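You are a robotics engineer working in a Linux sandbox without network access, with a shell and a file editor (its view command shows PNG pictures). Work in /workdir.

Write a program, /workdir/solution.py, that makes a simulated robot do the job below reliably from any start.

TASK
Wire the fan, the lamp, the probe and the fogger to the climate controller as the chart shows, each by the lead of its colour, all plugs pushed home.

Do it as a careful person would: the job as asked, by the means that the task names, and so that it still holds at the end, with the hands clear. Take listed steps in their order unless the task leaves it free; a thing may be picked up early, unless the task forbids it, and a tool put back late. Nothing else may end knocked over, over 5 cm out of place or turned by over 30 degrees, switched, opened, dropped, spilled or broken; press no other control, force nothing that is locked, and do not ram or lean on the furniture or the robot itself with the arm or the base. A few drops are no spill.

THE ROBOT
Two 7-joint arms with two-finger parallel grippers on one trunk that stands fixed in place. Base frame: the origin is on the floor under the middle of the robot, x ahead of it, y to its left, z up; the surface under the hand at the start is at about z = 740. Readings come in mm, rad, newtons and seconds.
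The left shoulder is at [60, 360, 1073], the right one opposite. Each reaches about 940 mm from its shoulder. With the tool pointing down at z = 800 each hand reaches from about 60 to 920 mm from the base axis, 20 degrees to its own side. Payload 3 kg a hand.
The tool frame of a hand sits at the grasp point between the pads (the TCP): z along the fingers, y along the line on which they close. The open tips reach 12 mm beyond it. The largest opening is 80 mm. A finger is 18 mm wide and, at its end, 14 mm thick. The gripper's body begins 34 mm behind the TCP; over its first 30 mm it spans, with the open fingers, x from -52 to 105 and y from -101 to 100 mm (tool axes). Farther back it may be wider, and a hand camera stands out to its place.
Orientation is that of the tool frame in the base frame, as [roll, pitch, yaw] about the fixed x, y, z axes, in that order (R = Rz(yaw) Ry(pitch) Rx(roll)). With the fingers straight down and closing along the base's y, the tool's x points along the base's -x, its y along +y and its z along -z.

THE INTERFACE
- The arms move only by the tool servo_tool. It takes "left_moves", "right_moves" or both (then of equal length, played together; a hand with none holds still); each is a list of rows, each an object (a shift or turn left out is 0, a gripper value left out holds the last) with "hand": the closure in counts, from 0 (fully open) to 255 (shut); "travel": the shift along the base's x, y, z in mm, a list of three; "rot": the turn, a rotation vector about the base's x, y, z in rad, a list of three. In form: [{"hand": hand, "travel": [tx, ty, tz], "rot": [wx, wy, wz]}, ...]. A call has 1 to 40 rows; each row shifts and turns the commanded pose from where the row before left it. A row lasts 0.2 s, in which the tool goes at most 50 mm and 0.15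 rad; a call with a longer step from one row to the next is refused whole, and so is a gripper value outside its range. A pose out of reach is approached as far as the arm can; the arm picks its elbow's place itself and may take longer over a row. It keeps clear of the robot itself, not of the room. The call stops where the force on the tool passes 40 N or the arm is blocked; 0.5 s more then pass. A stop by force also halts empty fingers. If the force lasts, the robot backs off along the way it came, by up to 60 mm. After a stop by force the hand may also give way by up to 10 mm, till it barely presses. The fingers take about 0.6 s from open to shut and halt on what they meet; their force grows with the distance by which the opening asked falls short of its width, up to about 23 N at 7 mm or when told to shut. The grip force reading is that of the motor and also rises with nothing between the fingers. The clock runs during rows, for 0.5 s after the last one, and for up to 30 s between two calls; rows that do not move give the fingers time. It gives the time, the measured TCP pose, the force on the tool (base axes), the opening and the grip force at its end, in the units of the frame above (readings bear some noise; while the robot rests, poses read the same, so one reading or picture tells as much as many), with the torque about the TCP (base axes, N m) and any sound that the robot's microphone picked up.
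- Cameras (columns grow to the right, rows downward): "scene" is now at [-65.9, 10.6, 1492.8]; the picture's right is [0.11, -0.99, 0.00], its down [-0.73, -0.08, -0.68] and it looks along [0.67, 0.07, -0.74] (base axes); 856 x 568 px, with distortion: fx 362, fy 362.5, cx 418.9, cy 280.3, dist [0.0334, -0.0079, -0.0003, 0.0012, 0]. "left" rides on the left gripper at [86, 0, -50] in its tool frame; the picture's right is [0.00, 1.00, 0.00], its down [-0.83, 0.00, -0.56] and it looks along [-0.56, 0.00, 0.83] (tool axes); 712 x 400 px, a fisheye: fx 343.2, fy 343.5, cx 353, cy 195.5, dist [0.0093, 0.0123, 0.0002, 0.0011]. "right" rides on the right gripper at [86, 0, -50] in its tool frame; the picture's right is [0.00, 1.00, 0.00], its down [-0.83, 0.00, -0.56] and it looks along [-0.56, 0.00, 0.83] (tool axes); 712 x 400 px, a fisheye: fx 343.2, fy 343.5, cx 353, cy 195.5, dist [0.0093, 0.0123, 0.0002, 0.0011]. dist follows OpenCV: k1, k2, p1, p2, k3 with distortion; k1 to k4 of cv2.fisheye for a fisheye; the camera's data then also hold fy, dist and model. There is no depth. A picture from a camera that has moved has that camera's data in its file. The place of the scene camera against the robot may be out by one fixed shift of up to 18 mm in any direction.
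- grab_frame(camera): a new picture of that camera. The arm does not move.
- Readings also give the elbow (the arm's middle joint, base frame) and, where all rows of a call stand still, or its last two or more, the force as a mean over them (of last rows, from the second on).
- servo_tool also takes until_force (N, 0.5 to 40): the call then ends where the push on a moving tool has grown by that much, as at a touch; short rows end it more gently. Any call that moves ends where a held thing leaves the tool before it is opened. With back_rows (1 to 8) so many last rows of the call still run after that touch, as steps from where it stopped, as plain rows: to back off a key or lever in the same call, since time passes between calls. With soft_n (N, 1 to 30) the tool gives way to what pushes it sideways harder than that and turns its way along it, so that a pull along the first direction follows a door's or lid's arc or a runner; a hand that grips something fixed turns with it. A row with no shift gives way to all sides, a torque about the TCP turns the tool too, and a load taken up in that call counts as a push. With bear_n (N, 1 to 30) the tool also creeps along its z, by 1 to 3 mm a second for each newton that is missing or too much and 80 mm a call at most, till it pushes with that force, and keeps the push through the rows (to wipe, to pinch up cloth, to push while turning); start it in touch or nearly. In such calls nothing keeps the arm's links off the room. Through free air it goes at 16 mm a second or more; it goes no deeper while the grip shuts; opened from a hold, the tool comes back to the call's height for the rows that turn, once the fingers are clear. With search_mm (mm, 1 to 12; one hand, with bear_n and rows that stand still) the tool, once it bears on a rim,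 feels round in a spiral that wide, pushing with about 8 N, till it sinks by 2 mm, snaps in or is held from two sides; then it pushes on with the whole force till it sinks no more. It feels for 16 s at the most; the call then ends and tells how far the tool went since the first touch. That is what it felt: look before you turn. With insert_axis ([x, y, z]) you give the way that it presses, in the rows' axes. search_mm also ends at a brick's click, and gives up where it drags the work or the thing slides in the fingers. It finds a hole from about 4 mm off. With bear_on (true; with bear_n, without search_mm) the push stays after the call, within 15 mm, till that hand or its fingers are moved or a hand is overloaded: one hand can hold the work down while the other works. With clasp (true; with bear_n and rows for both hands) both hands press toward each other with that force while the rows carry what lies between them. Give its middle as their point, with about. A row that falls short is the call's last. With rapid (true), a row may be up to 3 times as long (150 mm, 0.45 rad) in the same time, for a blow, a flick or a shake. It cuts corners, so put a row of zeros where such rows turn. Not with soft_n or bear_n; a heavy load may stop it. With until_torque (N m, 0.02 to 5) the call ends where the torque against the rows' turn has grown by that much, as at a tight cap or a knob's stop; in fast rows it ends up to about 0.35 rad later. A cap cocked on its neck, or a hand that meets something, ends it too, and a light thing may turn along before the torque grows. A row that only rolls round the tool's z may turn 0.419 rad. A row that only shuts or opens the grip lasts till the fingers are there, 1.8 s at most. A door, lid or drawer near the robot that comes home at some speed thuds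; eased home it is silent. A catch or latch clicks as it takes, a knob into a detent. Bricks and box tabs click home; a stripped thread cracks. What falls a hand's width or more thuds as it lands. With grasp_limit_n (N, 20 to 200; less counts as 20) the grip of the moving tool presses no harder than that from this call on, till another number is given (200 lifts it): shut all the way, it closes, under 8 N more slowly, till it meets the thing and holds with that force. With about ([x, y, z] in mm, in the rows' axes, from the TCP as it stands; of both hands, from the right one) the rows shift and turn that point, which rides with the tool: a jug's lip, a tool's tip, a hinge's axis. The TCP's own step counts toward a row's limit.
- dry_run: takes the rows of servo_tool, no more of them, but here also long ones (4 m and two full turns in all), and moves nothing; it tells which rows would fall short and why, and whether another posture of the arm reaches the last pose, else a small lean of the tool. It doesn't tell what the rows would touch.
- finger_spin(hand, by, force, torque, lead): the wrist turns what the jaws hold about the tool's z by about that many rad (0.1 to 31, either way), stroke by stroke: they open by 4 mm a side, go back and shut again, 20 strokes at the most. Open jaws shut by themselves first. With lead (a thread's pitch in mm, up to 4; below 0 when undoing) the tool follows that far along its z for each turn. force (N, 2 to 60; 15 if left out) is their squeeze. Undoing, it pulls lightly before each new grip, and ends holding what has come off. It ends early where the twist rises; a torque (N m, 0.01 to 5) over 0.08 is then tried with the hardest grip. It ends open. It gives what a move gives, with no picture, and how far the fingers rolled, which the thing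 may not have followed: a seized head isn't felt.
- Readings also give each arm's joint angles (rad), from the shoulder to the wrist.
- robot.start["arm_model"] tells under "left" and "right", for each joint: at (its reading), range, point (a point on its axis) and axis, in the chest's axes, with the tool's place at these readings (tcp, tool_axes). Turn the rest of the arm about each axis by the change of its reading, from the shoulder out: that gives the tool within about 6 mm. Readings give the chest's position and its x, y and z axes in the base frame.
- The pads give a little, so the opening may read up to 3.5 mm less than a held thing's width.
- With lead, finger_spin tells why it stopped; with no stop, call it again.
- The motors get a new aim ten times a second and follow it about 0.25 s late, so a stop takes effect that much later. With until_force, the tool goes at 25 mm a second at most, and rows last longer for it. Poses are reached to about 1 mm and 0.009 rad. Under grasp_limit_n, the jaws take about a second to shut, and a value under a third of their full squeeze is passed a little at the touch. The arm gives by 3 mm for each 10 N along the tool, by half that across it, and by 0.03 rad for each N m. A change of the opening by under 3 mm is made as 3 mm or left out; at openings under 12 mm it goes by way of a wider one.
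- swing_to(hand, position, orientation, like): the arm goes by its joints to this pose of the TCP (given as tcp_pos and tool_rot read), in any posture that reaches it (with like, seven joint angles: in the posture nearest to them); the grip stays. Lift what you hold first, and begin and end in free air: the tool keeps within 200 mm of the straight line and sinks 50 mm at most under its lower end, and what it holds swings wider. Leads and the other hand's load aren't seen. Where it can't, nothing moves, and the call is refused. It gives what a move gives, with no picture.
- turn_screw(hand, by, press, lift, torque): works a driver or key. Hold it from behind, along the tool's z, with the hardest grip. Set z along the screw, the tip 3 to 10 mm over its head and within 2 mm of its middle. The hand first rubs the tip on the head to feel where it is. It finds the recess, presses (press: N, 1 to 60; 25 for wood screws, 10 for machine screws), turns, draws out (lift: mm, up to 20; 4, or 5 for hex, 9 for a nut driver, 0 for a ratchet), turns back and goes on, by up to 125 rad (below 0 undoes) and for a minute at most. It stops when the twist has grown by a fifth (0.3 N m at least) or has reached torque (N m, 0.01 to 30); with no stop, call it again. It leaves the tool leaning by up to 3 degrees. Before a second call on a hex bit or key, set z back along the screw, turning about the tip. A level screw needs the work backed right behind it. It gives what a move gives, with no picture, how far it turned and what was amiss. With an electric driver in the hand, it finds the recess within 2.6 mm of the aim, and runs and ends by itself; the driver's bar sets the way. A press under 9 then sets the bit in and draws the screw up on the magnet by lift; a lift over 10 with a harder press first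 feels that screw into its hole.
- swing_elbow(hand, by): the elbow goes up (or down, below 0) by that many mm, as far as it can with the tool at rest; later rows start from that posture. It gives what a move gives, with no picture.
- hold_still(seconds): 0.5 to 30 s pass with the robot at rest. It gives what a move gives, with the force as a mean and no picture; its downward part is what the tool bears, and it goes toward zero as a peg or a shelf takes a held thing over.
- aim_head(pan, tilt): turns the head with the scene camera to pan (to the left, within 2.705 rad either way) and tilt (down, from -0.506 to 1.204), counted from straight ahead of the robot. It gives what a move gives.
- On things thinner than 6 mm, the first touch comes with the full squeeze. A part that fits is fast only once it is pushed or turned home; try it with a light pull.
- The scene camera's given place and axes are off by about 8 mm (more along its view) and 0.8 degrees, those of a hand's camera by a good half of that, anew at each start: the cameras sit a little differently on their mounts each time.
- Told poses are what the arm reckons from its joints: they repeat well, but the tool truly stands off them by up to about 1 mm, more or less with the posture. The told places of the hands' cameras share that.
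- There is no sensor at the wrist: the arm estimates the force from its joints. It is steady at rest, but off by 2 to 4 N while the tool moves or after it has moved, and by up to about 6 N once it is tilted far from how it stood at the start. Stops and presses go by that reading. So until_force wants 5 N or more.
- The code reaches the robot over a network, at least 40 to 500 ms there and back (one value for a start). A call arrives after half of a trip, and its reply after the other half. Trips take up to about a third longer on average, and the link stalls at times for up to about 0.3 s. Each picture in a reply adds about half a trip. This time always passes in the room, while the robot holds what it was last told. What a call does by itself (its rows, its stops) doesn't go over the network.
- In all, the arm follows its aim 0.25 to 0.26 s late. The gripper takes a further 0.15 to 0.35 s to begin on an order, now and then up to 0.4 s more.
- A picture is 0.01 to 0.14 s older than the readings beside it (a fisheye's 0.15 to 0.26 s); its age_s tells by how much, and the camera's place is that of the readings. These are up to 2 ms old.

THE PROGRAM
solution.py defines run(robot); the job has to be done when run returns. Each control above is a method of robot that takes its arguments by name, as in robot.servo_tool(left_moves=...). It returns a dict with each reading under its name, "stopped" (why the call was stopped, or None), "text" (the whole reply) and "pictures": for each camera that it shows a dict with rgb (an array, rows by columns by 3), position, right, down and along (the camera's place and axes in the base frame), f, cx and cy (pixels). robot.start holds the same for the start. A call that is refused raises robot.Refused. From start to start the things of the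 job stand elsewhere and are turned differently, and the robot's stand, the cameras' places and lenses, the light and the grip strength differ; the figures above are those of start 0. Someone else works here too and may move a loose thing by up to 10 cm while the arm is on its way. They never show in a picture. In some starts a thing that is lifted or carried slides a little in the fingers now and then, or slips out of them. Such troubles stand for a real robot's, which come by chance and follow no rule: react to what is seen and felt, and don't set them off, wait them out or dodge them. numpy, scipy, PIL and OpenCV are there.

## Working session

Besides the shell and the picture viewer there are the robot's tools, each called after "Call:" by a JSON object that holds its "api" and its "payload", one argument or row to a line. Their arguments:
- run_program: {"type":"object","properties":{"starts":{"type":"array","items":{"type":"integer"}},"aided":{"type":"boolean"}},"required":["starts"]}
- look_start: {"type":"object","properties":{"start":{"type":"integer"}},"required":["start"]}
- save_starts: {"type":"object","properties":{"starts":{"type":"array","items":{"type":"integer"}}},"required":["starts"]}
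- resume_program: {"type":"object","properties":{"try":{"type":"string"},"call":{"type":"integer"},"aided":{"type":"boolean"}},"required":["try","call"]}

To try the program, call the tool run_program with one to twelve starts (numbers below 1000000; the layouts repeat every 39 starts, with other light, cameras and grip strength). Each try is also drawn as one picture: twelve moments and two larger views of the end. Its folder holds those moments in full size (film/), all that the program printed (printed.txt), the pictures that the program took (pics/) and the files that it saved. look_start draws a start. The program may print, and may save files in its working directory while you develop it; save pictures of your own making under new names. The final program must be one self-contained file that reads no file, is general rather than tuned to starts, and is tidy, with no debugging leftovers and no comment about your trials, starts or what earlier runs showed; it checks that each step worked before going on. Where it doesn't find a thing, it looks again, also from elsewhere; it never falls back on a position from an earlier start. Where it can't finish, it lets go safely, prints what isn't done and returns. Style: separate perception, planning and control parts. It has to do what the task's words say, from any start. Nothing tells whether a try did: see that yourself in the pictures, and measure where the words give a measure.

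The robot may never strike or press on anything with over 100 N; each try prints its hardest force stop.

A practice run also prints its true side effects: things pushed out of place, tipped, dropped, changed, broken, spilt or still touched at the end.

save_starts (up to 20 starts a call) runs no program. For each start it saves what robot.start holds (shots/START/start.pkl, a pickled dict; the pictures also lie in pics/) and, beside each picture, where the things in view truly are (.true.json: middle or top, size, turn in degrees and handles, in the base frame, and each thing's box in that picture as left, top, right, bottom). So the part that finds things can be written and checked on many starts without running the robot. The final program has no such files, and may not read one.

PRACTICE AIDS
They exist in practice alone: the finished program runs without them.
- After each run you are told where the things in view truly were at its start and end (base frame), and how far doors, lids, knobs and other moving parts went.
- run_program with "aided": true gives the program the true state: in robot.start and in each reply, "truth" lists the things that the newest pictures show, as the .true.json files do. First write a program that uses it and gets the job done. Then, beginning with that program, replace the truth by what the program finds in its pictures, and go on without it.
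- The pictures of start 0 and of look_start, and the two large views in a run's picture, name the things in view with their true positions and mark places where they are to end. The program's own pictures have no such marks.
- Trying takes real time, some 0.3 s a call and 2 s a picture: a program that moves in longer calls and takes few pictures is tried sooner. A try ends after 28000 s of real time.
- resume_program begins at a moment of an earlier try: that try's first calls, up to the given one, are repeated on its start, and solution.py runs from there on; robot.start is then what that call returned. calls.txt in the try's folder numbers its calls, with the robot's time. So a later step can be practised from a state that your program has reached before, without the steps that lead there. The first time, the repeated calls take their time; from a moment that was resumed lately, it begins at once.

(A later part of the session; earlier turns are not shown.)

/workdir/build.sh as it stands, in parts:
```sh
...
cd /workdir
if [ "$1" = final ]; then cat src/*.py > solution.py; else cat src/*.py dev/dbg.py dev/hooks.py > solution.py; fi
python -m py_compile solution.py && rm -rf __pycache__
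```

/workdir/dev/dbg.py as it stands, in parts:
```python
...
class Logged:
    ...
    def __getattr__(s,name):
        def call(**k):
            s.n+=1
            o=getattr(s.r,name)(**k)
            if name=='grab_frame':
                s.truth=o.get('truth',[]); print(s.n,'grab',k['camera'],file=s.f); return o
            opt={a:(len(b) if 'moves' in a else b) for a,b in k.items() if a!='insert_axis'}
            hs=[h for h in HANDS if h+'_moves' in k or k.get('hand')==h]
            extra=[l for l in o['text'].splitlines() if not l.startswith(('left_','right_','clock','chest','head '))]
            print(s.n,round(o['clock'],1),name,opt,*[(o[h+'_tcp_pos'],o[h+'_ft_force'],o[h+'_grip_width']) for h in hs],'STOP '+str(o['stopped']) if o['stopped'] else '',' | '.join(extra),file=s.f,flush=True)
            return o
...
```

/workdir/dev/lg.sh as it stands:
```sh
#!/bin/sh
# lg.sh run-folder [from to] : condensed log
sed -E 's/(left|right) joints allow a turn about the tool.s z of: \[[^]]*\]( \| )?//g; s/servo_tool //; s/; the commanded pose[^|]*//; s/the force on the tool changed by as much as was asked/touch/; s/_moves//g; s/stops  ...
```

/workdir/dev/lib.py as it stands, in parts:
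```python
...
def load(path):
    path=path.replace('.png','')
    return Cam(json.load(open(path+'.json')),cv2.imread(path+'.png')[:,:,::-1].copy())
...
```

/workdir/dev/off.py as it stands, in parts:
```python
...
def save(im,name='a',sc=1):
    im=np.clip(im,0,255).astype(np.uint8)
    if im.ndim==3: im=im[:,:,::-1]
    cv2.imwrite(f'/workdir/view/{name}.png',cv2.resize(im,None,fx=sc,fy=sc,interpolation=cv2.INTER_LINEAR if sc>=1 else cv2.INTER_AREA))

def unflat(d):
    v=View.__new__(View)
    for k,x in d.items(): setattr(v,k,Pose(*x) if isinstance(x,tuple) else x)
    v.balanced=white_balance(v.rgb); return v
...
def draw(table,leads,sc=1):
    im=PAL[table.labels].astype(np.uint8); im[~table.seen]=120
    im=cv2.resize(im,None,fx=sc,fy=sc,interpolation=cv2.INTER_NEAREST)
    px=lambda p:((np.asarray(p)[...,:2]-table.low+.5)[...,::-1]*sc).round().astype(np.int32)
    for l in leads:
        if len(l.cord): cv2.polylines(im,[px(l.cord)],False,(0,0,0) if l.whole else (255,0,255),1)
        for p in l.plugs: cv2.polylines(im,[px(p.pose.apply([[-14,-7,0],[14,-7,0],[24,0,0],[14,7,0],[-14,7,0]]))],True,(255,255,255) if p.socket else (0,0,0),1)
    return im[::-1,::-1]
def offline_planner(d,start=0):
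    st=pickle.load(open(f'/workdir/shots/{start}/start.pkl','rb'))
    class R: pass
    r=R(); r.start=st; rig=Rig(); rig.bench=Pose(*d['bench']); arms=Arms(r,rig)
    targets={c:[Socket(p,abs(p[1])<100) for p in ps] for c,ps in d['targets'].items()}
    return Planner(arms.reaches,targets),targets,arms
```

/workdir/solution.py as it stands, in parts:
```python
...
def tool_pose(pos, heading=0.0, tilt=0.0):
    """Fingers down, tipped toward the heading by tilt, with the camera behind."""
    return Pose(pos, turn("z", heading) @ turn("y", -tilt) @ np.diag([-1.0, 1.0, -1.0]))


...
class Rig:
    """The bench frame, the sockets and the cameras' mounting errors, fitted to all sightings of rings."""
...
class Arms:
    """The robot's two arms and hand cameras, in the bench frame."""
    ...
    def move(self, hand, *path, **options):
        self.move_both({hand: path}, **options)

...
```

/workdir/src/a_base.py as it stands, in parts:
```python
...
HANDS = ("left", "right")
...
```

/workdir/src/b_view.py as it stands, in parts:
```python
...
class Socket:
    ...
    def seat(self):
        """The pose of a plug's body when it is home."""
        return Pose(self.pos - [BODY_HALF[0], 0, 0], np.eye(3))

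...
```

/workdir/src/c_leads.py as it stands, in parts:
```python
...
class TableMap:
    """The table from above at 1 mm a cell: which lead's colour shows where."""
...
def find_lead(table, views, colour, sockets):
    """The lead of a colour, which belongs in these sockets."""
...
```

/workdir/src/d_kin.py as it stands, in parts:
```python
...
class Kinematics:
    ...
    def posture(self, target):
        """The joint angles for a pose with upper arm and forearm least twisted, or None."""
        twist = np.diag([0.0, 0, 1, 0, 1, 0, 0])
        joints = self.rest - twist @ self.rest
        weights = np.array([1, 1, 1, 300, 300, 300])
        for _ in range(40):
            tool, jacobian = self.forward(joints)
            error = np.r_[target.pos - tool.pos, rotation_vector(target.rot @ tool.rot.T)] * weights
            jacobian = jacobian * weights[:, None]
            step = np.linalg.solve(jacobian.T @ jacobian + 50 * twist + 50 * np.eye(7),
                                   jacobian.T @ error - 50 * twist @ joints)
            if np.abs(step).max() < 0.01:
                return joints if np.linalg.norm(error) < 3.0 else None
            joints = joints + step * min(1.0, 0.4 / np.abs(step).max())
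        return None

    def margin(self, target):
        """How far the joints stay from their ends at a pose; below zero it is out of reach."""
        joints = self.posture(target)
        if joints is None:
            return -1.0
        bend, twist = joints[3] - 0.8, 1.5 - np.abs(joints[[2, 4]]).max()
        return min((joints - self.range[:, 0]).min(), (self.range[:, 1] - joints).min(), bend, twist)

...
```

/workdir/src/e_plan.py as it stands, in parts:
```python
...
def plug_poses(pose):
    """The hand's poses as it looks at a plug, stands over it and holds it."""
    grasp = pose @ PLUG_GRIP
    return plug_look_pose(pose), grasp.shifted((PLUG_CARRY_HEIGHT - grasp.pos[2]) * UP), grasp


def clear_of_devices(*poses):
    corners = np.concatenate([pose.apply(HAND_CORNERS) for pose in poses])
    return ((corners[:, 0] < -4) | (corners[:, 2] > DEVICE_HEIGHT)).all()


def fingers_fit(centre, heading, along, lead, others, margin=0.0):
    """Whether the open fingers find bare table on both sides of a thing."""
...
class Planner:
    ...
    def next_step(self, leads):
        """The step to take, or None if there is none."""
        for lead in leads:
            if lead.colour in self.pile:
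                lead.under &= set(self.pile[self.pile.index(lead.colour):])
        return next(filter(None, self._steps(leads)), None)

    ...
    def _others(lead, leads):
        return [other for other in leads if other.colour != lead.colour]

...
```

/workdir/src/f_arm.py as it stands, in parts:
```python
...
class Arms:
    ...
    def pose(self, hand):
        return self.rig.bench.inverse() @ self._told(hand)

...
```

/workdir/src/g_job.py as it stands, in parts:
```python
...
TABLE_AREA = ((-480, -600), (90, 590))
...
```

Call:
{"api": "run_program", "payload": {
  "starts": [0,4,14,20,13,22],
  "aided": true
}}

```text
start 0: the program ran to its end; ended at 588 s after 302 calls; force stops 0; side effects: none; picture: runs/015_start0/film.png
truly, at the start (base frame, mm): blue lead middle [503.0, -96.0, 744.0]; blue plug middle [626.0, -50.0, 747.0], turned -97.0 degrees; blue plug middle [614.0, -170.0, 747.0], turned -96.0 degrees; yellow lead middle [529.0, 120.0, 744.0]; yellow plug middle [639.0, 193.0, 747.0], turned -81.0 degrees; yellow plug middle [653.0, 73.0, 747.0], turned -84.0 degrees; green lead middle [608.0, 219.0, 743.0]; green plug middle [731.0, 270.0, 747.0], turned -94.0 degrees; green plug middle [724.0, 151.0, 747.0], turned -94.0 degrees; red lead middle [579.0, -31.0, 743.0]; red plug middle [703.0, 18.0, 747.0], turned -91.0 degrees; red plug middle [690.0, -101.0, 747.0], turned -96.0 degrees
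truly, at the end (base frame, mm): blue lead middle [604.0, 164.0, 754.0]; blue plug middle [721.0, 215.0, 772.0], turned -90.0 degrees; blue plug middle [721.0, 106.0, 772.0], turned -90.0 degrees; yellow lead middle [619.0, 193.0, 754.0]; yellow plug middle [721.0, 325.0, 772.0], turned -90.0 degrees; yellow plug middle [721.0, 62.0, 772.0], turned -90.0 degrees; green lead middle [618.0, -114.0, 758.0]; green plug middle [723.0, 18.0, 772.0], turned -90.0 degrees; green plug middle [723.0, -245.0, 772.0], turned -90.0 degrees; red lead middle [605.0, -83.0, 753.0]; red plug middle [721.0, -26.0, 772.0], turned -90.0 degrees; red plug middle [721.0, -135.0, 772.0], turned -90.0 degrees
cB wR wR cY cG wY wY cG wG wG cB wB wB n home 8

start 4: the program ran to its end; ended at 745 s after 403 calls; force stops 0; side effects: none; picture: runs/015_start4/film.png
truly, at the start (base frame, mm): blue lead middle [470.0, -189.0, 743.0]; blue plug middle [593.0, -142.0, 747.0], turned -96.0 degrees; blue plug middle [580.0, -261.0, 747.0], turned -96.0 degrees; yellow lead middle [569.0, -38.0, 743.0]; yellow plug middle [642.0, 72.0, 747.0], turned -61.0 degrees; yellow plug middle [701.0, -33.0, 747.0], turned -61.0 degrees; green lead middle [537.0, 258.0, 743.0]; green plug middle [671.0, 256.0, 747.0], turned -117.0 degrees; green plug middle [616.0, 149.0, 747.0], turned -117.0 degrees; red lead middle [656.0, -90.0, 746.0]; red plug middle [793.0, -77.0, 747.0], turned -116.0 degrees; red plug middle [740.0, -185.0, 747.0], turned -116.0 degrees
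truly, at the end (base frame, mm): blue lead middle [604.0, 162.0, 753.0]; blue plug middle [721.0, 215.0, 772.0], turned -89.0 degrees; blue plug middle [721.0, 106.0, 772.0], turned -90.0 degrees; yellow lead middle [618.0, 194.0, 758.0]; yellow plug middle [721.0, 325.0, 772.0], turned -90.0 degrees; yellow plug middle [721.0, 62.0, 772.0], turned -89.0 degrees; green lead middle [618.0, -115.0, 760.0]; green plug middle [723.0, 18.0, 772.0], turned -90.0 degrees; green plug middle [723.0, -245.0, 772.0], turned -90.0 degrees; red lead middle [605.0, -95.0, 756.0]; red plug middle [721.0, -26.0, 772.0], turned -90.0 degrees; red plug middle [721.0, -135.0, 772.0], turned -90.0 degrees
green lead: stopped in row 12 (left hand): the arm was blocked; the commanded pose is now the measured one
green lead: stopped in row 14 (left hand): the arm was blocked; the commanded pose is now the measured one
green lead: stopped in row 15 (left hand): the arm was blocked (forearm on something outside); the commanded pose is now the measured one
green lead: stopped in row 11 (left hand): the arm was blocked (forearm on something outside); the commanded pose is now the measured one
cG cG cG cG cB wB wB cR cY cR wR wR cG cY wY wY cG wG SG wG n home 6

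start 14: the program ran to its end; ended at 1335 s after 754 calls; force stops 0; side effects: none; picture: runs/015_start14/film.png
truly, at the start (base frame, mm): blue lead middle [477.0, -145.0, 743.0]; blue plug middle [567.0, -48.0, 747.0], turned -70.0 degrees; blue plug middle [609.0, -161.0, 747.0], turned -70.0 degrees; yellow lead middle [568.0, 73.0, 743.0]; yellow plug middle [643.0, 182.0, 747.0], turned -61.0 degrees; yellow plug middle [698.0, 77.0, 747.0], turned -62.0 degrees; green lead middle [555.0, 362.0, 743.0]; green plug middle [689.0, 347.0, 747.0], turned -123.0 degrees; green plug middle [623.0, 246.0, 747.0], turned -123.0 degrees; red lead middle [580.0, -19.0, 745.0]; red plug middle [704.0, 27.0, 747.0], turned -94.0 degrees; red plug middle [689.0, -92.0, 747.0], turned -96.0 degrees
truly, at the end (base frame, mm): blue lead middle [566.0, 131.0, 754.0]; blue plug middle [583.0, 271.0, 750.0], turned -12.0 degrees; blue plug middle [721.0, 106.0, 772.0], turned -90.0 degrees; yellow lead middle [619.0, 192.0, 753.0]; yellow plug middle [721.0, 325.0, 772.0], turned -89.0 degrees; yellow plug middle [721.0, 62.0, 772.0], turned -90.0 degrees; green lead middle [519.0, -105.0, 744.0]; green plug middle [631.0, -6.0, 748.0], turned -71.0 degrees; green plug middle [629.0, -120.0, 747.0], turned -57.0 degrees; red lead middle [605.0, -83.0, 751.0]; red plug middle [721.0, -26.0, 772.0], turned -90.0 degrees; red plug middle [721.0, -135.0, 772.0], turned -90.0 degrees
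blue lead: the cord is not held well: the fingers are 0.0 mm apart
blue lead: the cord is not held well: the fingers are 0.0 mm apart
blue lead: the cord is not held well: the fingers are 0.0 mm apart
blue lead: the cord is not held well: the fingers are 0.0 mm apart
blue lead: the cord is not held well: the fingers are 0.0 mm apart
blue lead: the cord is not held well: the fingers are 0.0 mm apart
blue lead: the cord is not held well: the fingers are 0.0 mm apart
blue lead: the cord is not held well: the fingers are 0.0 mm apart
blue lead: the cord is not held well: the fingers are 0.0 mm apart
blue lead: the cord is not held well: the fingers are 0.0 mm apart
blue lead: the cord is not held well: the fingers are 0.0 mm apart
blue lead: the cord is not held well: the fingers are 0.0 mm apart
blue lead: the cord is not held well: the fingers are 0.0 mm apart
blue lead: the cord is not held well: the fingers are 0.0 mm apart
blue lead: the cord is not held well: the fingers are 0.0 mm apart
blue lead: the cord is not held well: the fingers are 0.0 mm apart
blue lead: the cord is not held well: the fingers are 0.0 mm apart
blue lead: the cord is not held well: the fingers are 0.0 mm apart
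blue lead: the cord is not held well: the fingers are 0.0 mm apart
blue lead: the cord is not held well: the fingers are 0.0 mm apart
blue lead: the cord is not held well: the fingers are 0.0 mm apart
blue lead: the cord is not held well: the fingers are 0.0 mm apart
cB cR cR wR wR cG cY wY wY cB wB SB SB SB SB SB SB SB SB SB SB SB SB SB SB SB SB SB SB SB SB SB SB SB SB SB SB SB SB SB SB SB SB SB SB home 5

start 20: the program ran to its end; ended at 654 s after 353 calls; force stops 1, the hardest at 40 N; side effects: none; picture: runs/015_start20/film.png
truly, at the start (base frame, mm): blue lead middle [502.0, -131.0, 743.0]; blue plug middle [590.0, -32.0, 747.0], turned -68.0 degrees; blue plug middle [634.0, -143.0, 747.0], turned -68.0 degrees; yellow lead middle [564.0, 98.0, 743.0]; yellow plug middle [692.0, 133.0, 747.0], turned -102.0 degrees; yellow plug middle [667.0, 15.0, 747.0], turned -102.0 degrees; green lead middle [476.0, 265.0, 743.0]; green plug middle [607.0, 296.0, 747.0], turned -103.0 degrees; green plug middle [579.0, 179.0, 747.0], turned -103.0 degrees; red lead middle [581.0, 42.0, 744.0]; red plug middle [696.0, 89.0, 747.0], turned -88.0 degrees; red plug middle [701.0, -30.0, 747.0], turned -88.0 degrees
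truly, at the end (base frame, mm): blue lead middle [604.0, 207.0, 754.0]; blue plug middle [721.0, 265.0, 772.0], turned -90.0 degrees; blue plug middle [721.0, 156.0, 772.0], turned -90.0 degrees; yellow lead middle [619.0, 243.0, 753.0]; yellow plug middle [721.0, 375.0, 772.0], turned -90.0 degrees; yellow plug middle [721.0, 112.0, 772.0], turned -90.0 degrees; green lead middle [618.0, -64.0, 756.0]; green plug middle [723.0, 68.0, 772.0], turned -90.0 degrees; green plug middle [723.0, -195.0, 772.0], turned -90.0 degrees; red lead middle [605.0, -13.0, 753.0]; red plug middle [721.0, 24.0, 772.0], turned -90.0 degrees; red plug middle [721.0, -85.0, 772.0], turned -90.0 degrees
blue lead: the plug is not held well: the fingers are 16.5 mm apart
cR cG cY wY wY cB cR wR wR cB wB wB wB cG wG wG n home 8

start 13: the program ran to its end; ended at 1731 s after 826 calls; force stops 0; side effects: none; picture: runs/015_start13/film.png
truly, at the start (base frame, mm): blue lead middle [535.0, -52.0, 744.0]; blue plug middle [649.0, 15.0, 747.0], turned -86.0 degrees; blue plug middle [657.0, -105.0, 747.0], turned -87.0 degrees; yellow lead middle [564.0, 156.0, 743.0]; yellow plug middle [680.0, 218.0, 747.0], turned -89.0 degrees; yellow plug middle [683.0, 98.0, 747.0], turned -89.0 degrees; green lead middle [648.0, 380.0, 743.0]; green plug middle [765.0, 446.0, 747.0], turned -87.0 degrees; green plug middle [771.0, 326.0, 747.0], turned -87.0 degrees; red lead middle [591.0, -116.0, 743.0]; red plug middle [694.0, -34.0, 747.0], turned -79.0 degrees; red plug middle [718.0, -151.0, 747.0], turned -79.0 degrees
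truly, at the end (base frame, mm): blue lead middle [604.0, 214.0, 755.0]; blue plug middle [721.0, 265.0, 772.0], turned -90.0 degrees; blue plug middle [721.0, 156.0, 772.0], turned -90.0 degrees; yellow lead middle [619.0, 244.0, 754.0]; yellow plug middle [721.0, 375.0, 772.0], turned -90.0 degrees; yellow plug middle [721.0, 112.0, 772.0], turned -90.0 degrees; green lead middle [525.0, -170.0, 743.0]; green plug middle [639.0, -128.0, 747.0], turned -101.0 degrees; green plug middle [649.0, -205.0, 747.0], turned -77.0 degrees; red lead middle [604.0, -27.0, 755.0]; red plug middle [721.0, 24.0, 772.0], turned -91.0 degrees; red plug middle [721.0, -85.0, 772.0], turned -90.0 degrees
cG wY wY cB wB wB cR wR wR cG cG cG cG cG cG cG cG cG cG cG cG cG cG cG cG cG cG cG cG cG cG cG cG cG cG cG cG cG cG cG cG cG cG cG cG home 6

start 22: the program ran to its end; ended at 575 s after 302 calls; force stops 0; side effects: none; picture: runs/015_start22/film.png
truly, at the start (base frame, mm): blue lead middle [641.0, -102.0, 745.0]; blue plug middle [779.0, -81.0, 747.0], turned -116.0 degrees; blue plug middle [726.0, -189.0, 747.0], turned -116.0 degrees; yellow lead middle [487.0, 44.0, 744.0]; yellow plug middle [617.0, 67.0, 747.0], turned -107.0 degrees; yellow plug middle [583.0, -48.0, 747.0], turned -107.0 degrees; green lead middle [460.0, 215.0, 743.0]; green plug middle [590.0, 249.0, 747.0], turned -102.0 degrees; green plug middle [565.0, 132.0, 747.0], turned -102.0 degrees; red lead middle [506.0, -12.0, 743.0]; red plug middle [633.0, 24.0, 747.0], turned -101.0 degrees; red plug middle [610.0, -94.0, 747.0], turned -101.0 degrees
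truly, at the end (base frame, mm): blue lead middle [606.0, 143.0, 755.0]; blue plug middle [721.0, 215.0, 772.0], turned -90.0 degrees; blue plug middle [721.0, 106.0, 773.0], turned -90.0 degrees; yellow lead middle [619.0, 194.0, 753.0]; yellow plug middle [721.0, 325.0, 772.0], turned -90.0 degrees; yellow plug middle [721.0, 62.0, 771.0], turned -90.0 degrees; green lead middle [617.0, -114.0, 757.0]; green plug middle [722.0, 18.0, 771.0], turned -90.0 degrees; green plug middle [723.0, -245.0, 772.0], turned -90.0 degrees; red lead middle [605.0, -82.0, 753.0]; red plug middle [721.0, -26.0, 772.0], turned -90.0 degrees; red plug middle [721.0, -135.0, 772.0], turned -90.0 degrees
cG cY wY wY cB wR wR wG wG cB cB wB wB n home 7
```

```bash
cd /workdir && cat > dev/maps.py <<'E'
import cv2,numpy as np,sys
# maps.py run:idx,idx ...
ims=[]
for a in sys.argv[1:]:
    r,ks=a.split(':')
    for k in ks.split(','):
        im=cv2.imread(f'/workdir/runs/{r}/map{int(k):02d}.png')[10:500,60:1130]; im=cv2.resize(im,None,fx=.6,fy=.6,interpolation=cv2.INTER_AREA); cv2.putText(im,f'{r} {k}',(5,285),0,.5,(0,0,0),1); ims.append(cv2.copyMakeBorder(im,1,1,1,1,0))
while len(ims)%3: ims.append(ims[0]*0)
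cv2.imwrite('/workdir/view/a.png',np.vstack([np.hstack(ims[k:k+3]) for k in range(0,len(ims),3)]))
E
python dev/maps.py 015_start14:11,12,13 015_start13:10,11,12 015_start20:11,12,13 015_start4:1,18,19; dev/lg.sh 015_start4 24 46 | grep -v grab; dev/lg.sh 015_start20 | grep -B8 -A4 '!!' | grep -v grab;  grep -h '^## \[' runs/015_start13/log.txt | sed -n 10,14p;  grep -h '^## \[' runs/015_start14/log.txt | sed -n 10,16p
```

```text
## [1] call 24 views 4 plan 0.6s carry left green [-260.5  250.3] -> [-276.  380.] | r02w y02w<r g02w b02w
25 33.2 {'left': 25} ([461.9, 388.9, 1013.3], [-1.2, 1.9, 0.7], 24.5) STOP stopped in row 12 (left hand): the arm was blocked| | stopped in row 12 (left hand): the arm was blocked; the commanded pose is now the measured one
## !! green lead: stopped in row 12 (left hand): the arm was blocked
26 36.0 {'left': 11} ([583.5, 237.1, 1040.1], [-0.6, 1.5, -0.9], 24.5)  
27 38.9 {'left': 11, 'right': 11} ([584.5, 236.5, 1040.3], [-0.5, 0.9, -0.5], 79.8) ([586.0, -162.7, 1039.6], [-1.7, -0.9, -0.7], 80.0)  
30 42.1 {'left': 11, 'right': 11} ([449.7, 499.6, 1040.2], [-0.2, 0.9, -0.7], 79.8) ([449.7, -499.6, 1039.8], [-0.8, -1.0, -1.9], 80.0)  
## [2] call 32 views 4 plan 0.4s carry left green [-264.6  244. ] -> [-284.  380.] | r02w y02w<r g02w b02w
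33 49.6 {'left': 24} ([461.5, 354.5, 1006.5], [-0.3, 1.5, -0.1], 24.2) STOP stopped in row 14 (left hand): the arm was blocked| | stopped in row 14 (left hand): the arm was blocked; the commanded pose is now the measured one
## !! green lead: stopped in row 14 (left hand): the arm was blocked
34 52.9 {'left': 13} ([584.4, 237.1, 1039.4], [-0.6, 1.7, 0.1], 24.2)  the left forearm leant on something, up to 9 N | 
35 55.8 {'left': 11, 'right': 11} ([583.5, 237.3, 1040.0], [0.4, 0.1, -0.2], 80.0) ([585.5, -163.3, 1039.9], [0.1, -1.3, -1.8], 80.0)  
38 58.8 {'left': 11, 'right': 11} ([449.8, 499.5, 1040.5], [0.3, -0.2, 0.2], 80.0) ([450.5, -500.2, 1040.3], [0.5, -1.2, -2.8], 80.0)  
## [3] call 40 views 4 plan 0.5s carry left green [-252.3  260.7] -> [-288.  380.] | r02w y02w<r g02w b02w
41 66.3 {'left': 27} ([468.9, 379.1, 1011.2], [0.4, 1.2, -1.0], 24.5) STOP stopped in row 15 (left hand): the arm was blocked (forearm on something outside)| | stopped in row 15 (left hand): the arm was blocked (forearm on something outside); the commanded pos
## !! green lead: stopped in row 15 (left hand): the arm was blocked (forearm on something outside)
42 69.5 {'left': 13} ([583.9, 235.9, 1039.3], [-1.7, 1.9, -0.2], 24.5)  the left forearm leant on something, up to 4 N | 
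43 72.5 {'left': 11, 'right': 11} ([583.8, 237.1, 1040.4], [-0.4, 0.8, -0.6], 80.0) ([586.5, -163.1, 1040.1], [-2.0, -1.7, -1.6], 80.0)  
46 75.5 {'left': 11, 'right': 11} ([450.3, 500.7, 1039.6], [0.3, -0.6, -0.6], 80.0) ([450.2, -500.7, 1039.8], [0.5, 0.4, -2.5], 80.0)  
## [12] call 246 views 4 plan 0.0s wire left blue [-193.7  143.2] 43 -> 179 | r20 y20 g02w b11
247 477.0 {'left': 15} ([512.4, 202.8, 816.4], [0.1, 0.2, -0.4], 24.4)  
## near blue (array([-0.1,  2.3,  0. ]), np.float64(-0.2), np.float64(0.8)) err [0.2 0.6 0.  0.7]
249 479.4 {'left': 6} ([536.3, 226.1, 814.8], [2.2, -1.0, -0.9], 24.4)  
250 480.8 {'left': 4} ([536.1, 226.4, 774.3], [1.8, 0.1, -0.1], 24.4)  
251 483.0 {'left': 8, 'until_force': 8.0} ([536.6, 226.6, 755.3], [0.8, 0.4, 3.1], 24.3)  
252 484.0 {'left': 1} ([537.0, 226.3, 755.8], [2.6, -0.1, -1.1], 16.5) STOP stopped in row 1 (left hand): the force on the tool passed its limit at 40 N (the readings are from after the stop)| stopped in row 1 (left hand): the force on the tool passed its limi
## !! blue lead: the plug is not held well: the fingers are 16.5 mm apart
253 484.8 {'left': 1, 'until_force': 15} ([537.5, 225.8, 755.5], [2.8, 0.1, -0.9], 16.5)  
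254 485.6 {'left': 1, 'until_force': 8.0} ([537.4, 225.7, 756.7], [2.8, 0.2, -1.1], 16.5)  
255 486.8 {'left': 1} ([537.4, 225.7, 756.7], [2.8, 0.1, -1.1], 24.4)  
256 489.0 {'left': 8} ([535.9, 226.0, 990.7], [0.5, 0.8, -1.4], 24.4)  
## [10] call 220 views 4 plan 0.6s carry left green [-400.4 -340.1] -> [-311. -260.] | r20 y20 g02w b20
## [11] call 237 views 4 plan 0.5s carry right green [-320.6 -253. ] -> [-276. -260.] | r20 y20 g02w b20
## [12] call 254 views 4 plan 0.5s carry right green [-285.2 -260.7] -> [-276. -280.] | r20 y20 g02w b20
## [13] call 271 views 4 plan 0.4s carry right green [-283.6 -280.3] -> [-276. -300.] | r20 y20 g02w b20
## [14] call 288 views 4 plan 0.5s carry right green [-283.7 -300.5] -> [-276. -260.] | r20 y20 g02w b20
## [10] call 206 views 4 plan 0.3s carry right blue [-279.1 -354.2] -> [-391.   80.] | r20 y20 g02w<y b02w
## [11] call 224 views 4 plan 0.2s wire left blue [-211.7   38.2] 13 -> 68 | r20 y20 g02w b02w
## [12] call 248 views 4 plan 0.0s SHIFT left blue [-257.7   60.7] -> [-201.7  168.3] | r20 y20 g02w b11
## [13] call 265 views 4 plan 0.0s SHIFT left blue [-210.9  167.7] -> [-205.7  191.1] | r20 y20 g02w<y b11
## [14] call 282 views 4 plan 0.0s SHIFT left blue [-210.8  183. ] -> [-206.3  186.2] | r20 y20 g02w<y b11
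## [15] call 299 views 4 plan 0.0s SHIFT left blue [-203.2  187. ] -> [-202.2  185.9] | r20 y20 g02w<y b11
## [16] call 316 views 4 plan 0.0s SHIFT left blue [-200.4  184.1] -> [-198.7  180.5] | r20 y20 g02w b11
```

View /workdir/view/a.png

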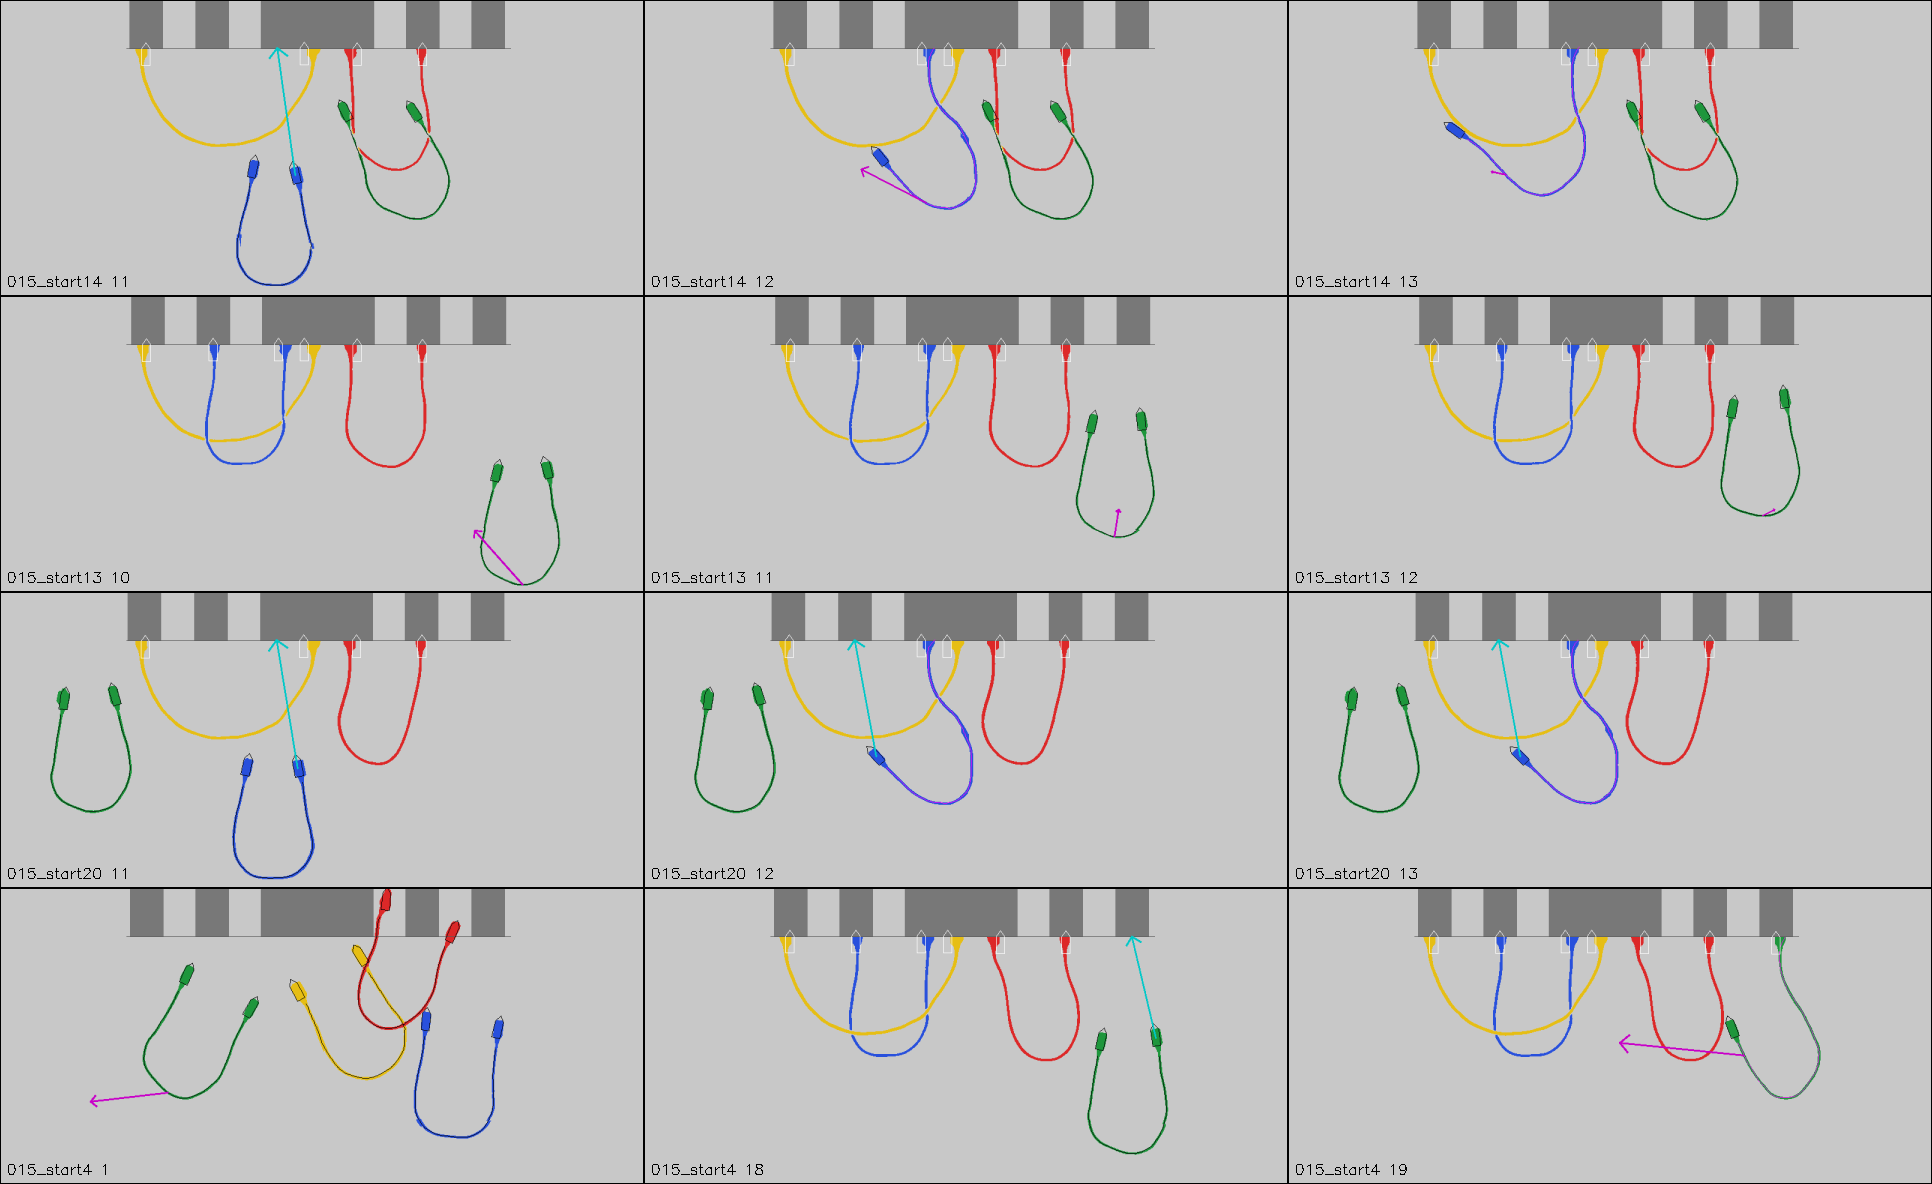

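```bash
cd /workdir && dev/lg.sh 015_start14 248 300 | grep -v -E "grab|'right'" | cut -c1-150; cat > dev/t7.py <<'E'
exec(open('/workdir/dev/off.py').read())
r,k=sys.argv[1],int(sys.argv[2])
d=pickle.load(open(f'runs/{r}/map{k:02d}.pkl','rb')); views=[unflat(v) for v in d['views']]
pl,tg,arms=offline_planner(d,int(r.split('start')[1])%39 if int(r.split('start')[1])%39<26 else 0); table=TableMap(views,*TABLE_AREA,sockets=sum(tg.values(),[]))
leads=[find_lead(table,views,c,tg[c]) for c in tg]
save(draw(table,leads),'a')
for l in leads:
    print(l.colour,l.whole,l.under,[(p.xy,round(np.degrees(p.pose.heading)),bool(p.socket)) for p in l.plugs])
    for p in l.loose:
        po=plug_poses(p.pose)
        print('   dev',clear_of_devices(*po),'fit',fingers_fit(po[-1].pos[:2],p.pose.heading,np.arange(-10,16,5),l,pl._others(l,leads)),{h:[round(arms.kinematics[h].margin(arms.rig.bench@q),2) for q in po] for h in HANDS})
print({round(k.pos[1]):v for k,v in pl.serving.items()})
st=pl.next_step(leads); print(type(st).__name__,st and (st.hand,st.colour))
E
python dev/t7.py 015_start13 12 | sed 's/np.float64//g; s/array//g'
```

```text
## [12] call 248 views 4 plan 0.0s SHIFT left blue [-257.7   60.7] -> [-201.7  168.3] | r20 y20 g02w b11
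249 480.4 {'left': 18} ([476.4, 98.3, 823.3], [1.0, -0.6, -1.3], 23.7)  
251 482.1 {'left': 4} ([476.9, 98.3, 770.9], [-0.2, 1.2, 0.1], 23.7)  
252 484.3 {'left': 8, 'until_force': 8.0} ([477.4, 99.1, 752.5], [-0.4, -1.4, -0.7], 23.7)  
253 485.4 {'left': 1} ([477.8, 98.1, 752.5], [-0.8, -2.2, -0.9], 2.5)  
254 488.6 {'left': 13} ([543.2, 206.7, 812.9], [1.9, -1.0, -2.0], 2.5)  
255 491.2 hold_still {'seconds': 2.0}  
256 492.9 {'left': 5} ([532.3, 205.7, 753.9], [2.0, -0.3, 0.1], 2.5)  
257 494.1 {'left': 1} ([532.3, 205.6, 754.0], [2.0, -0.2, 0.1], 24.6)  
258 496.3 {'left': 8} ([531.8, 205.8, 990.3], [-0.4, -2.0, -1.1], 24.6)  
259 498.2 {'left': 6} ([585.0, 237.8, 1039.9], [0.4, -1.2, -1.7], 24.6)  
## [13] call 265 views 4 plan 0.0s SHIFT left blue [-210.9  167.7] -> [-205.7  191.1] | r20 y20 g02w<y b11
266 511.0 {'left': 15} ([523.8, 205.2, 823.2], [-0.8, 0.3, 0.1], 24.6)  
268 512.6 {'left': 4} ([523.4, 205.4, 771.1], [0.1, -0.6, 0.3], 24.6)  
269 514.9 {'left': 8, 'until_force': 8.0} ([524.4, 206.1, 752.5], [0.5, -1.0, -0.1], 24.6)  
270 516.1 {'left': 1} ([524.5, 206.1, 752.4], [0.4, -1.0, -0.1], 2.3)  
271 519.6 {'left': 14} ([538.4, 228.1, 813.6], [-0.2, -1.9, 0.1], 2.3)  
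272 522.2 hold_still {'seconds': 2.0}  
273 523.9 {'left': 5} ([528.6, 229.1, 753.6], [0.6, 0.5, -0.3], 2.3)  
274 525.1 {'left': 1} ([528.7, 229.1, 753.6], [0.7, 0.6, -0.3], 24.2)  
275 527.3 {'left': 8} ([528.5, 228.4, 990.3], [-0.3, -1.7, 0.4], 24.2)  
276 528.8 {'left': 4} ([584.9, 239.0, 1039.6], [-1.3, -3.3, -1.6], 24.2)  
## [14] call 282 views 4 plan 0.0s SHIFT left blue [-210.8  183. ] -> [-206.3  186.2] | r20 y20 g02w<y b11
283 541.5 {'left': 15} ([523.7, 220.7, 823.3], [-0.3, -1.0, 0.5], 24.2)  
285 543.1 {'left': 4} ([523.7, 220.8, 770.1], [0.3, 0.4, -0.2], 24.2)  
286 545.4 {'left': 8, 'until_force': 8.0} ([524.8, 219.2, 753.2], [-0.3, 0.5, -0.7], 24.2)  
287 546.6 {'left': 1} ([524.8, 219.3, 753.3], [-0.2, 0.6, -0.7], 2.3)  
288 549.6 {'left': 12} ([538.7, 224.3, 813.1], [1.0, 0.3, -1.4], 2.3)  
289 552.2 hold_still {'seconds': 2.0}  
290 553.9 {'left': 5} ([528.2, 223.8, 754.2], [0.6, -1.4, -2.2], 2.3)  
291 555.1 {'left': 1} ([528.2, 223.9, 754.1], [0.7, -1.3, -2.3], 24.4)  
292 557.4 {'left': 8} ([527.7, 224.1, 990.4], [-0.5, -0.3, -2.4], 24.4)  
293 559.0 {'left': 4} ([585.6, 237.5, 1039.9], [-1.3, -3.0, -0.4], 24.4)  
## [15] call 299 views 4 plan 0.0s SHIFT left blue [-203.2  187. ] -> [-202.2  185.9] | r20 y20 g02w<y b11
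300 571.8 {'left': 15} ([531.4, 226.0, 823.6], [0.3, 1.3, 0.7], 24.2)  
red False set() [(([-14.3, -64.2]), 0, True), (([ -15.3, -173.6]), 0, True)]
yellow False set() [(([-14.1, 286.3]), 0, True), (([-13.9,  23.8]), 0, True)]
green True set() [(([-108.3, -210.1]), -10, False), (([ -91.8, -296.4]), 6, False)]
   dev True fit False {'left': [(0.72), (0.8), (0.74)], 'right': [(0.94), (0.56), (0.47)]}
   dev True fit True {'left': [(0.12), (0.4), (0.31)], 'right': [(0.87), (0.39), (0.29)]}
blue False set() [(([-13., 176.]), 0, True), (([-12.7,  66.8]), 0, True)]
{-65: ['left', 'right'], -174: ['left', 'right'], 285: ['left'], 23: ['left', 'right'], -21: ['left', 'right'], -285: [], 175: ['left'], 67: ['left']}
Carrying ('right', 'green')
```

```bash
cd /workdir && dev/lg.sh 015_start14 | grep -v -E "grab|'right'" | grep -B6 '!!' | cut -c1-150 | head -24; python dev/maps.py 015_start14:14,16,18,20,25,40; cat > dev/t8.py <<'E'
exec(open('/workdir/dev/off.py').read())
d=pickle.load(open(f'runs/015_start13/map12.pkl','rb'))
pl,tg,arms=offline_planner(d,13)
k=arms.kinematics['right']
np.set_printoptions(precision=2)
print(k.range.T,k.rest)
for p in plug_poses(tg['green'][0].seat())+plug_poses(tg['green'][1].seat()): print((arms.rig.bench@p).pos,k.margin(arms.rig.bench@p),k.posture(arms.rig.bench@p))
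E
python dev/t8.py
```

```text
446 834.8 {'left': 6} ([584.4, 237.4, 1040.3], [-1.3, -0.6, 0.2], 24.6)  
## [24] call 452 views 4 plan 0.0s SHIFT left blue [-201.6  141.3] -> [-196.1  208. ] | r20 y20 g02w<y b11
453 847.5 {'left': 16} ([533.3, 179.0, 823.0], [0.4, -0.5, -0.5], 23.7)  
455 849.1 {'left': 4} ([532.0, 182.3, 770.5], [0.4, -0.7, 0.2], 23.7)  
456 851.3 {'left': 8, 'until_force': 8.0} ([532.3, 182.4, 753.5], [0.2, -1.9, -0.5], 23.7)  
457 852.6 {'left': 1} ([532.3, 182.3, 753.5], [-0.7, -0.6, -0.3], 0.0)  
## !! blue lead: the cord is not held well: the fingers are 0.0 mm apart
--
460 857.5 {'left': 4} ([584.9, 238.1, 1039.3], [-0.1, -1.2, -2.6], 23.9)  
## [25] call 466 views 4 plan 0.0s SHIFT left blue [-200.6  141.8] -> [-195.4  206.7] | r20 y20 g02w<y b11
467 869.9 {'left': 16} ([533.9, 180.4, 823.6], [-0.6, -0.3, -0.4], 24.6)  
469 871.6 {'left': 4} ([533.5, 182.4, 770.9], [1.4, -0.2, 0.1], 24.6)  
470 873.8 {'left': 8, 'until_force': 8.0} ([533.1, 182.9, 752.5], [0.0, -0.6, -0.6], 24.6)  
471 875.1 {'left': 1} ([533.1, 182.9, 752.5], [-0.2, -0.8, -0.6], 0.0)  
## !! blue lead: the cord is not held well: the fingers are 0.0 mm apart
--
474 880.0 {'left': 4} ([585.2, 237.3, 1040.5], [-3.0, -1.4, -1.7], 23.9)  
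## [26] call 480 views 4 plan 0.0s SHIFT left blue [-200.4  140.4] -> [-196.9  206. ] | r20 y20 g02w<y b11
481 892.7 {'left': 16} ([534.2, 179.0, 823.7], [-0.8, -1.7, -1.2], 24.4)  
483 894.3 {'left': 4} ([533.1, 182.3, 770.6], [0.1, -0.6, -1.1], 24.4)  
484 896.6 {'left': 8, 'until_force': 8.0} ([533.4, 181.9, 752.6], [-0.7, -0.8, -0.4], 24.4)  
485 897.8 {'left': 1} ([533.5, 181.9, 752.7], [0.1, -0.7, -1.2], 0.0)  
## !! blue lead: the cord is not held well: the fingers are 0.0 mm apart
--
[[-2.86 -1.73 -2.86  0.1  -2.86 -0.58 -3.65]
 [ 2.86  1.73  2.86  3.04  2.86  3.12  2.08]] [ 0.33  0.14  0.1   1.94 -0.02  1.06  0.43]
[680.4   68.4  841.76] 0.44298682327781225 [ 0.6   0.93  0.01  1.24 -0.01  0.97  0.61]
[712.9   68.44 815.  ] 0.6814709042427642 [ 0.84  0.95 -0.3   1.48 -0.19  0.36  0.87]
[712.9   68.44 780.26] 0.6425815529182395 [ 0.84  1.02 -0.31  1.44 -0.17  0.33  0.88]
[ 680.37 -195.1   841.37] -1.0 None
[ 712.87 -195.05  815.  ] 0.5560375537889188 [ 0.5   0.69 -0.25  2.03 -0.05 -0.02  0.38]
[ 712.87 -195.05  779.87] 0.5060289415452244 [ 0.49  0.77 -0.24  1.99 -0.02 -0.07  0.37]
```

View /workdir/view/a.png

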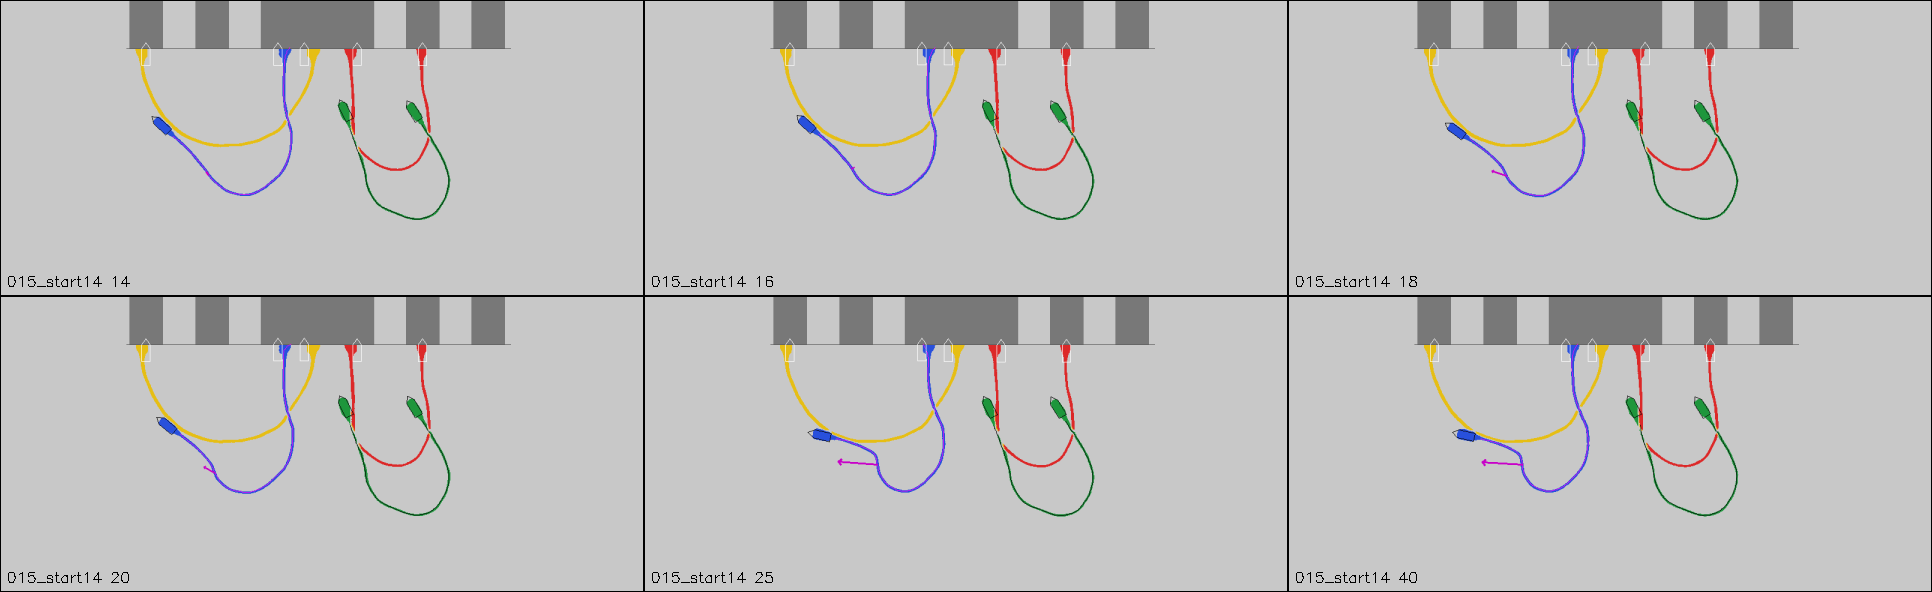

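```bash
cd /workdir && python - <<'E'
def sub(p,*pairs):
    s=open(p).read()
    for a,b in pairs:
        assert a in s,(p,a)
        s=s.replace(a,b)
    open(p,'w').write(s)
sub('src/d_kin.py',('np.abs(step).max() < 0.01','np.abs(step).max() < 0.002'),('range(40)','range(60)'))
sub('dev/dbg.py',("o[h+'_grip_width']) for h in hs]","o[h+'_grip_width']) for h in hs],*[f'E{h[0]}{np.round(o[h+\"_elbow\"]).astype(int)}J{np.round(np.degrees(o[h+\"_joint angles\"])).astype(int)}'.replace('  ',' ') for h in hs]"))
E
cat > dev/elbow_test.py <<'E'
def run(robot):
    robot=Logged(robot); rig=Rig(); arms=Arms(robot,rig); k=arms.kinematics['left']
    def go(x,y,z,h,t=0):
        p=tool_pose([x,y,z],np.radians(h),np.radians(t))
        try: arms.move('left',p)
        except Trouble as e: print(e)
        print((x,y,z,h,t),np.round(arms.reading['left_elbow']),np.round(np.degrees(arms.reading['left_joint angles'])),'ik',np.round(np.degrees(k.posture(p))))
    arms.move('right',tool_pose([450,-500,1040]))
    go(450,500,1040,0,-15); go(450,450,1030,-45); go(460,400,1020,-90); go(465,350,1000,-110); go(470,290,990,-130); go(470,290,820,-130);go(470,290,990,-90)
    go(585,240,1040,0,-15); go(450,500,1040,0,-15)
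    go(585,240,1040,0,-15); go(470,290,990,-130); go(660,420,990,-90); go(460,420,760,-90); go(460,420,990,-90); go(585,240,1040,0,-15)
E
cat src/*.py dev/dbg.py dev/elbow_test.py > solution.py
```

```text
(no output)
```

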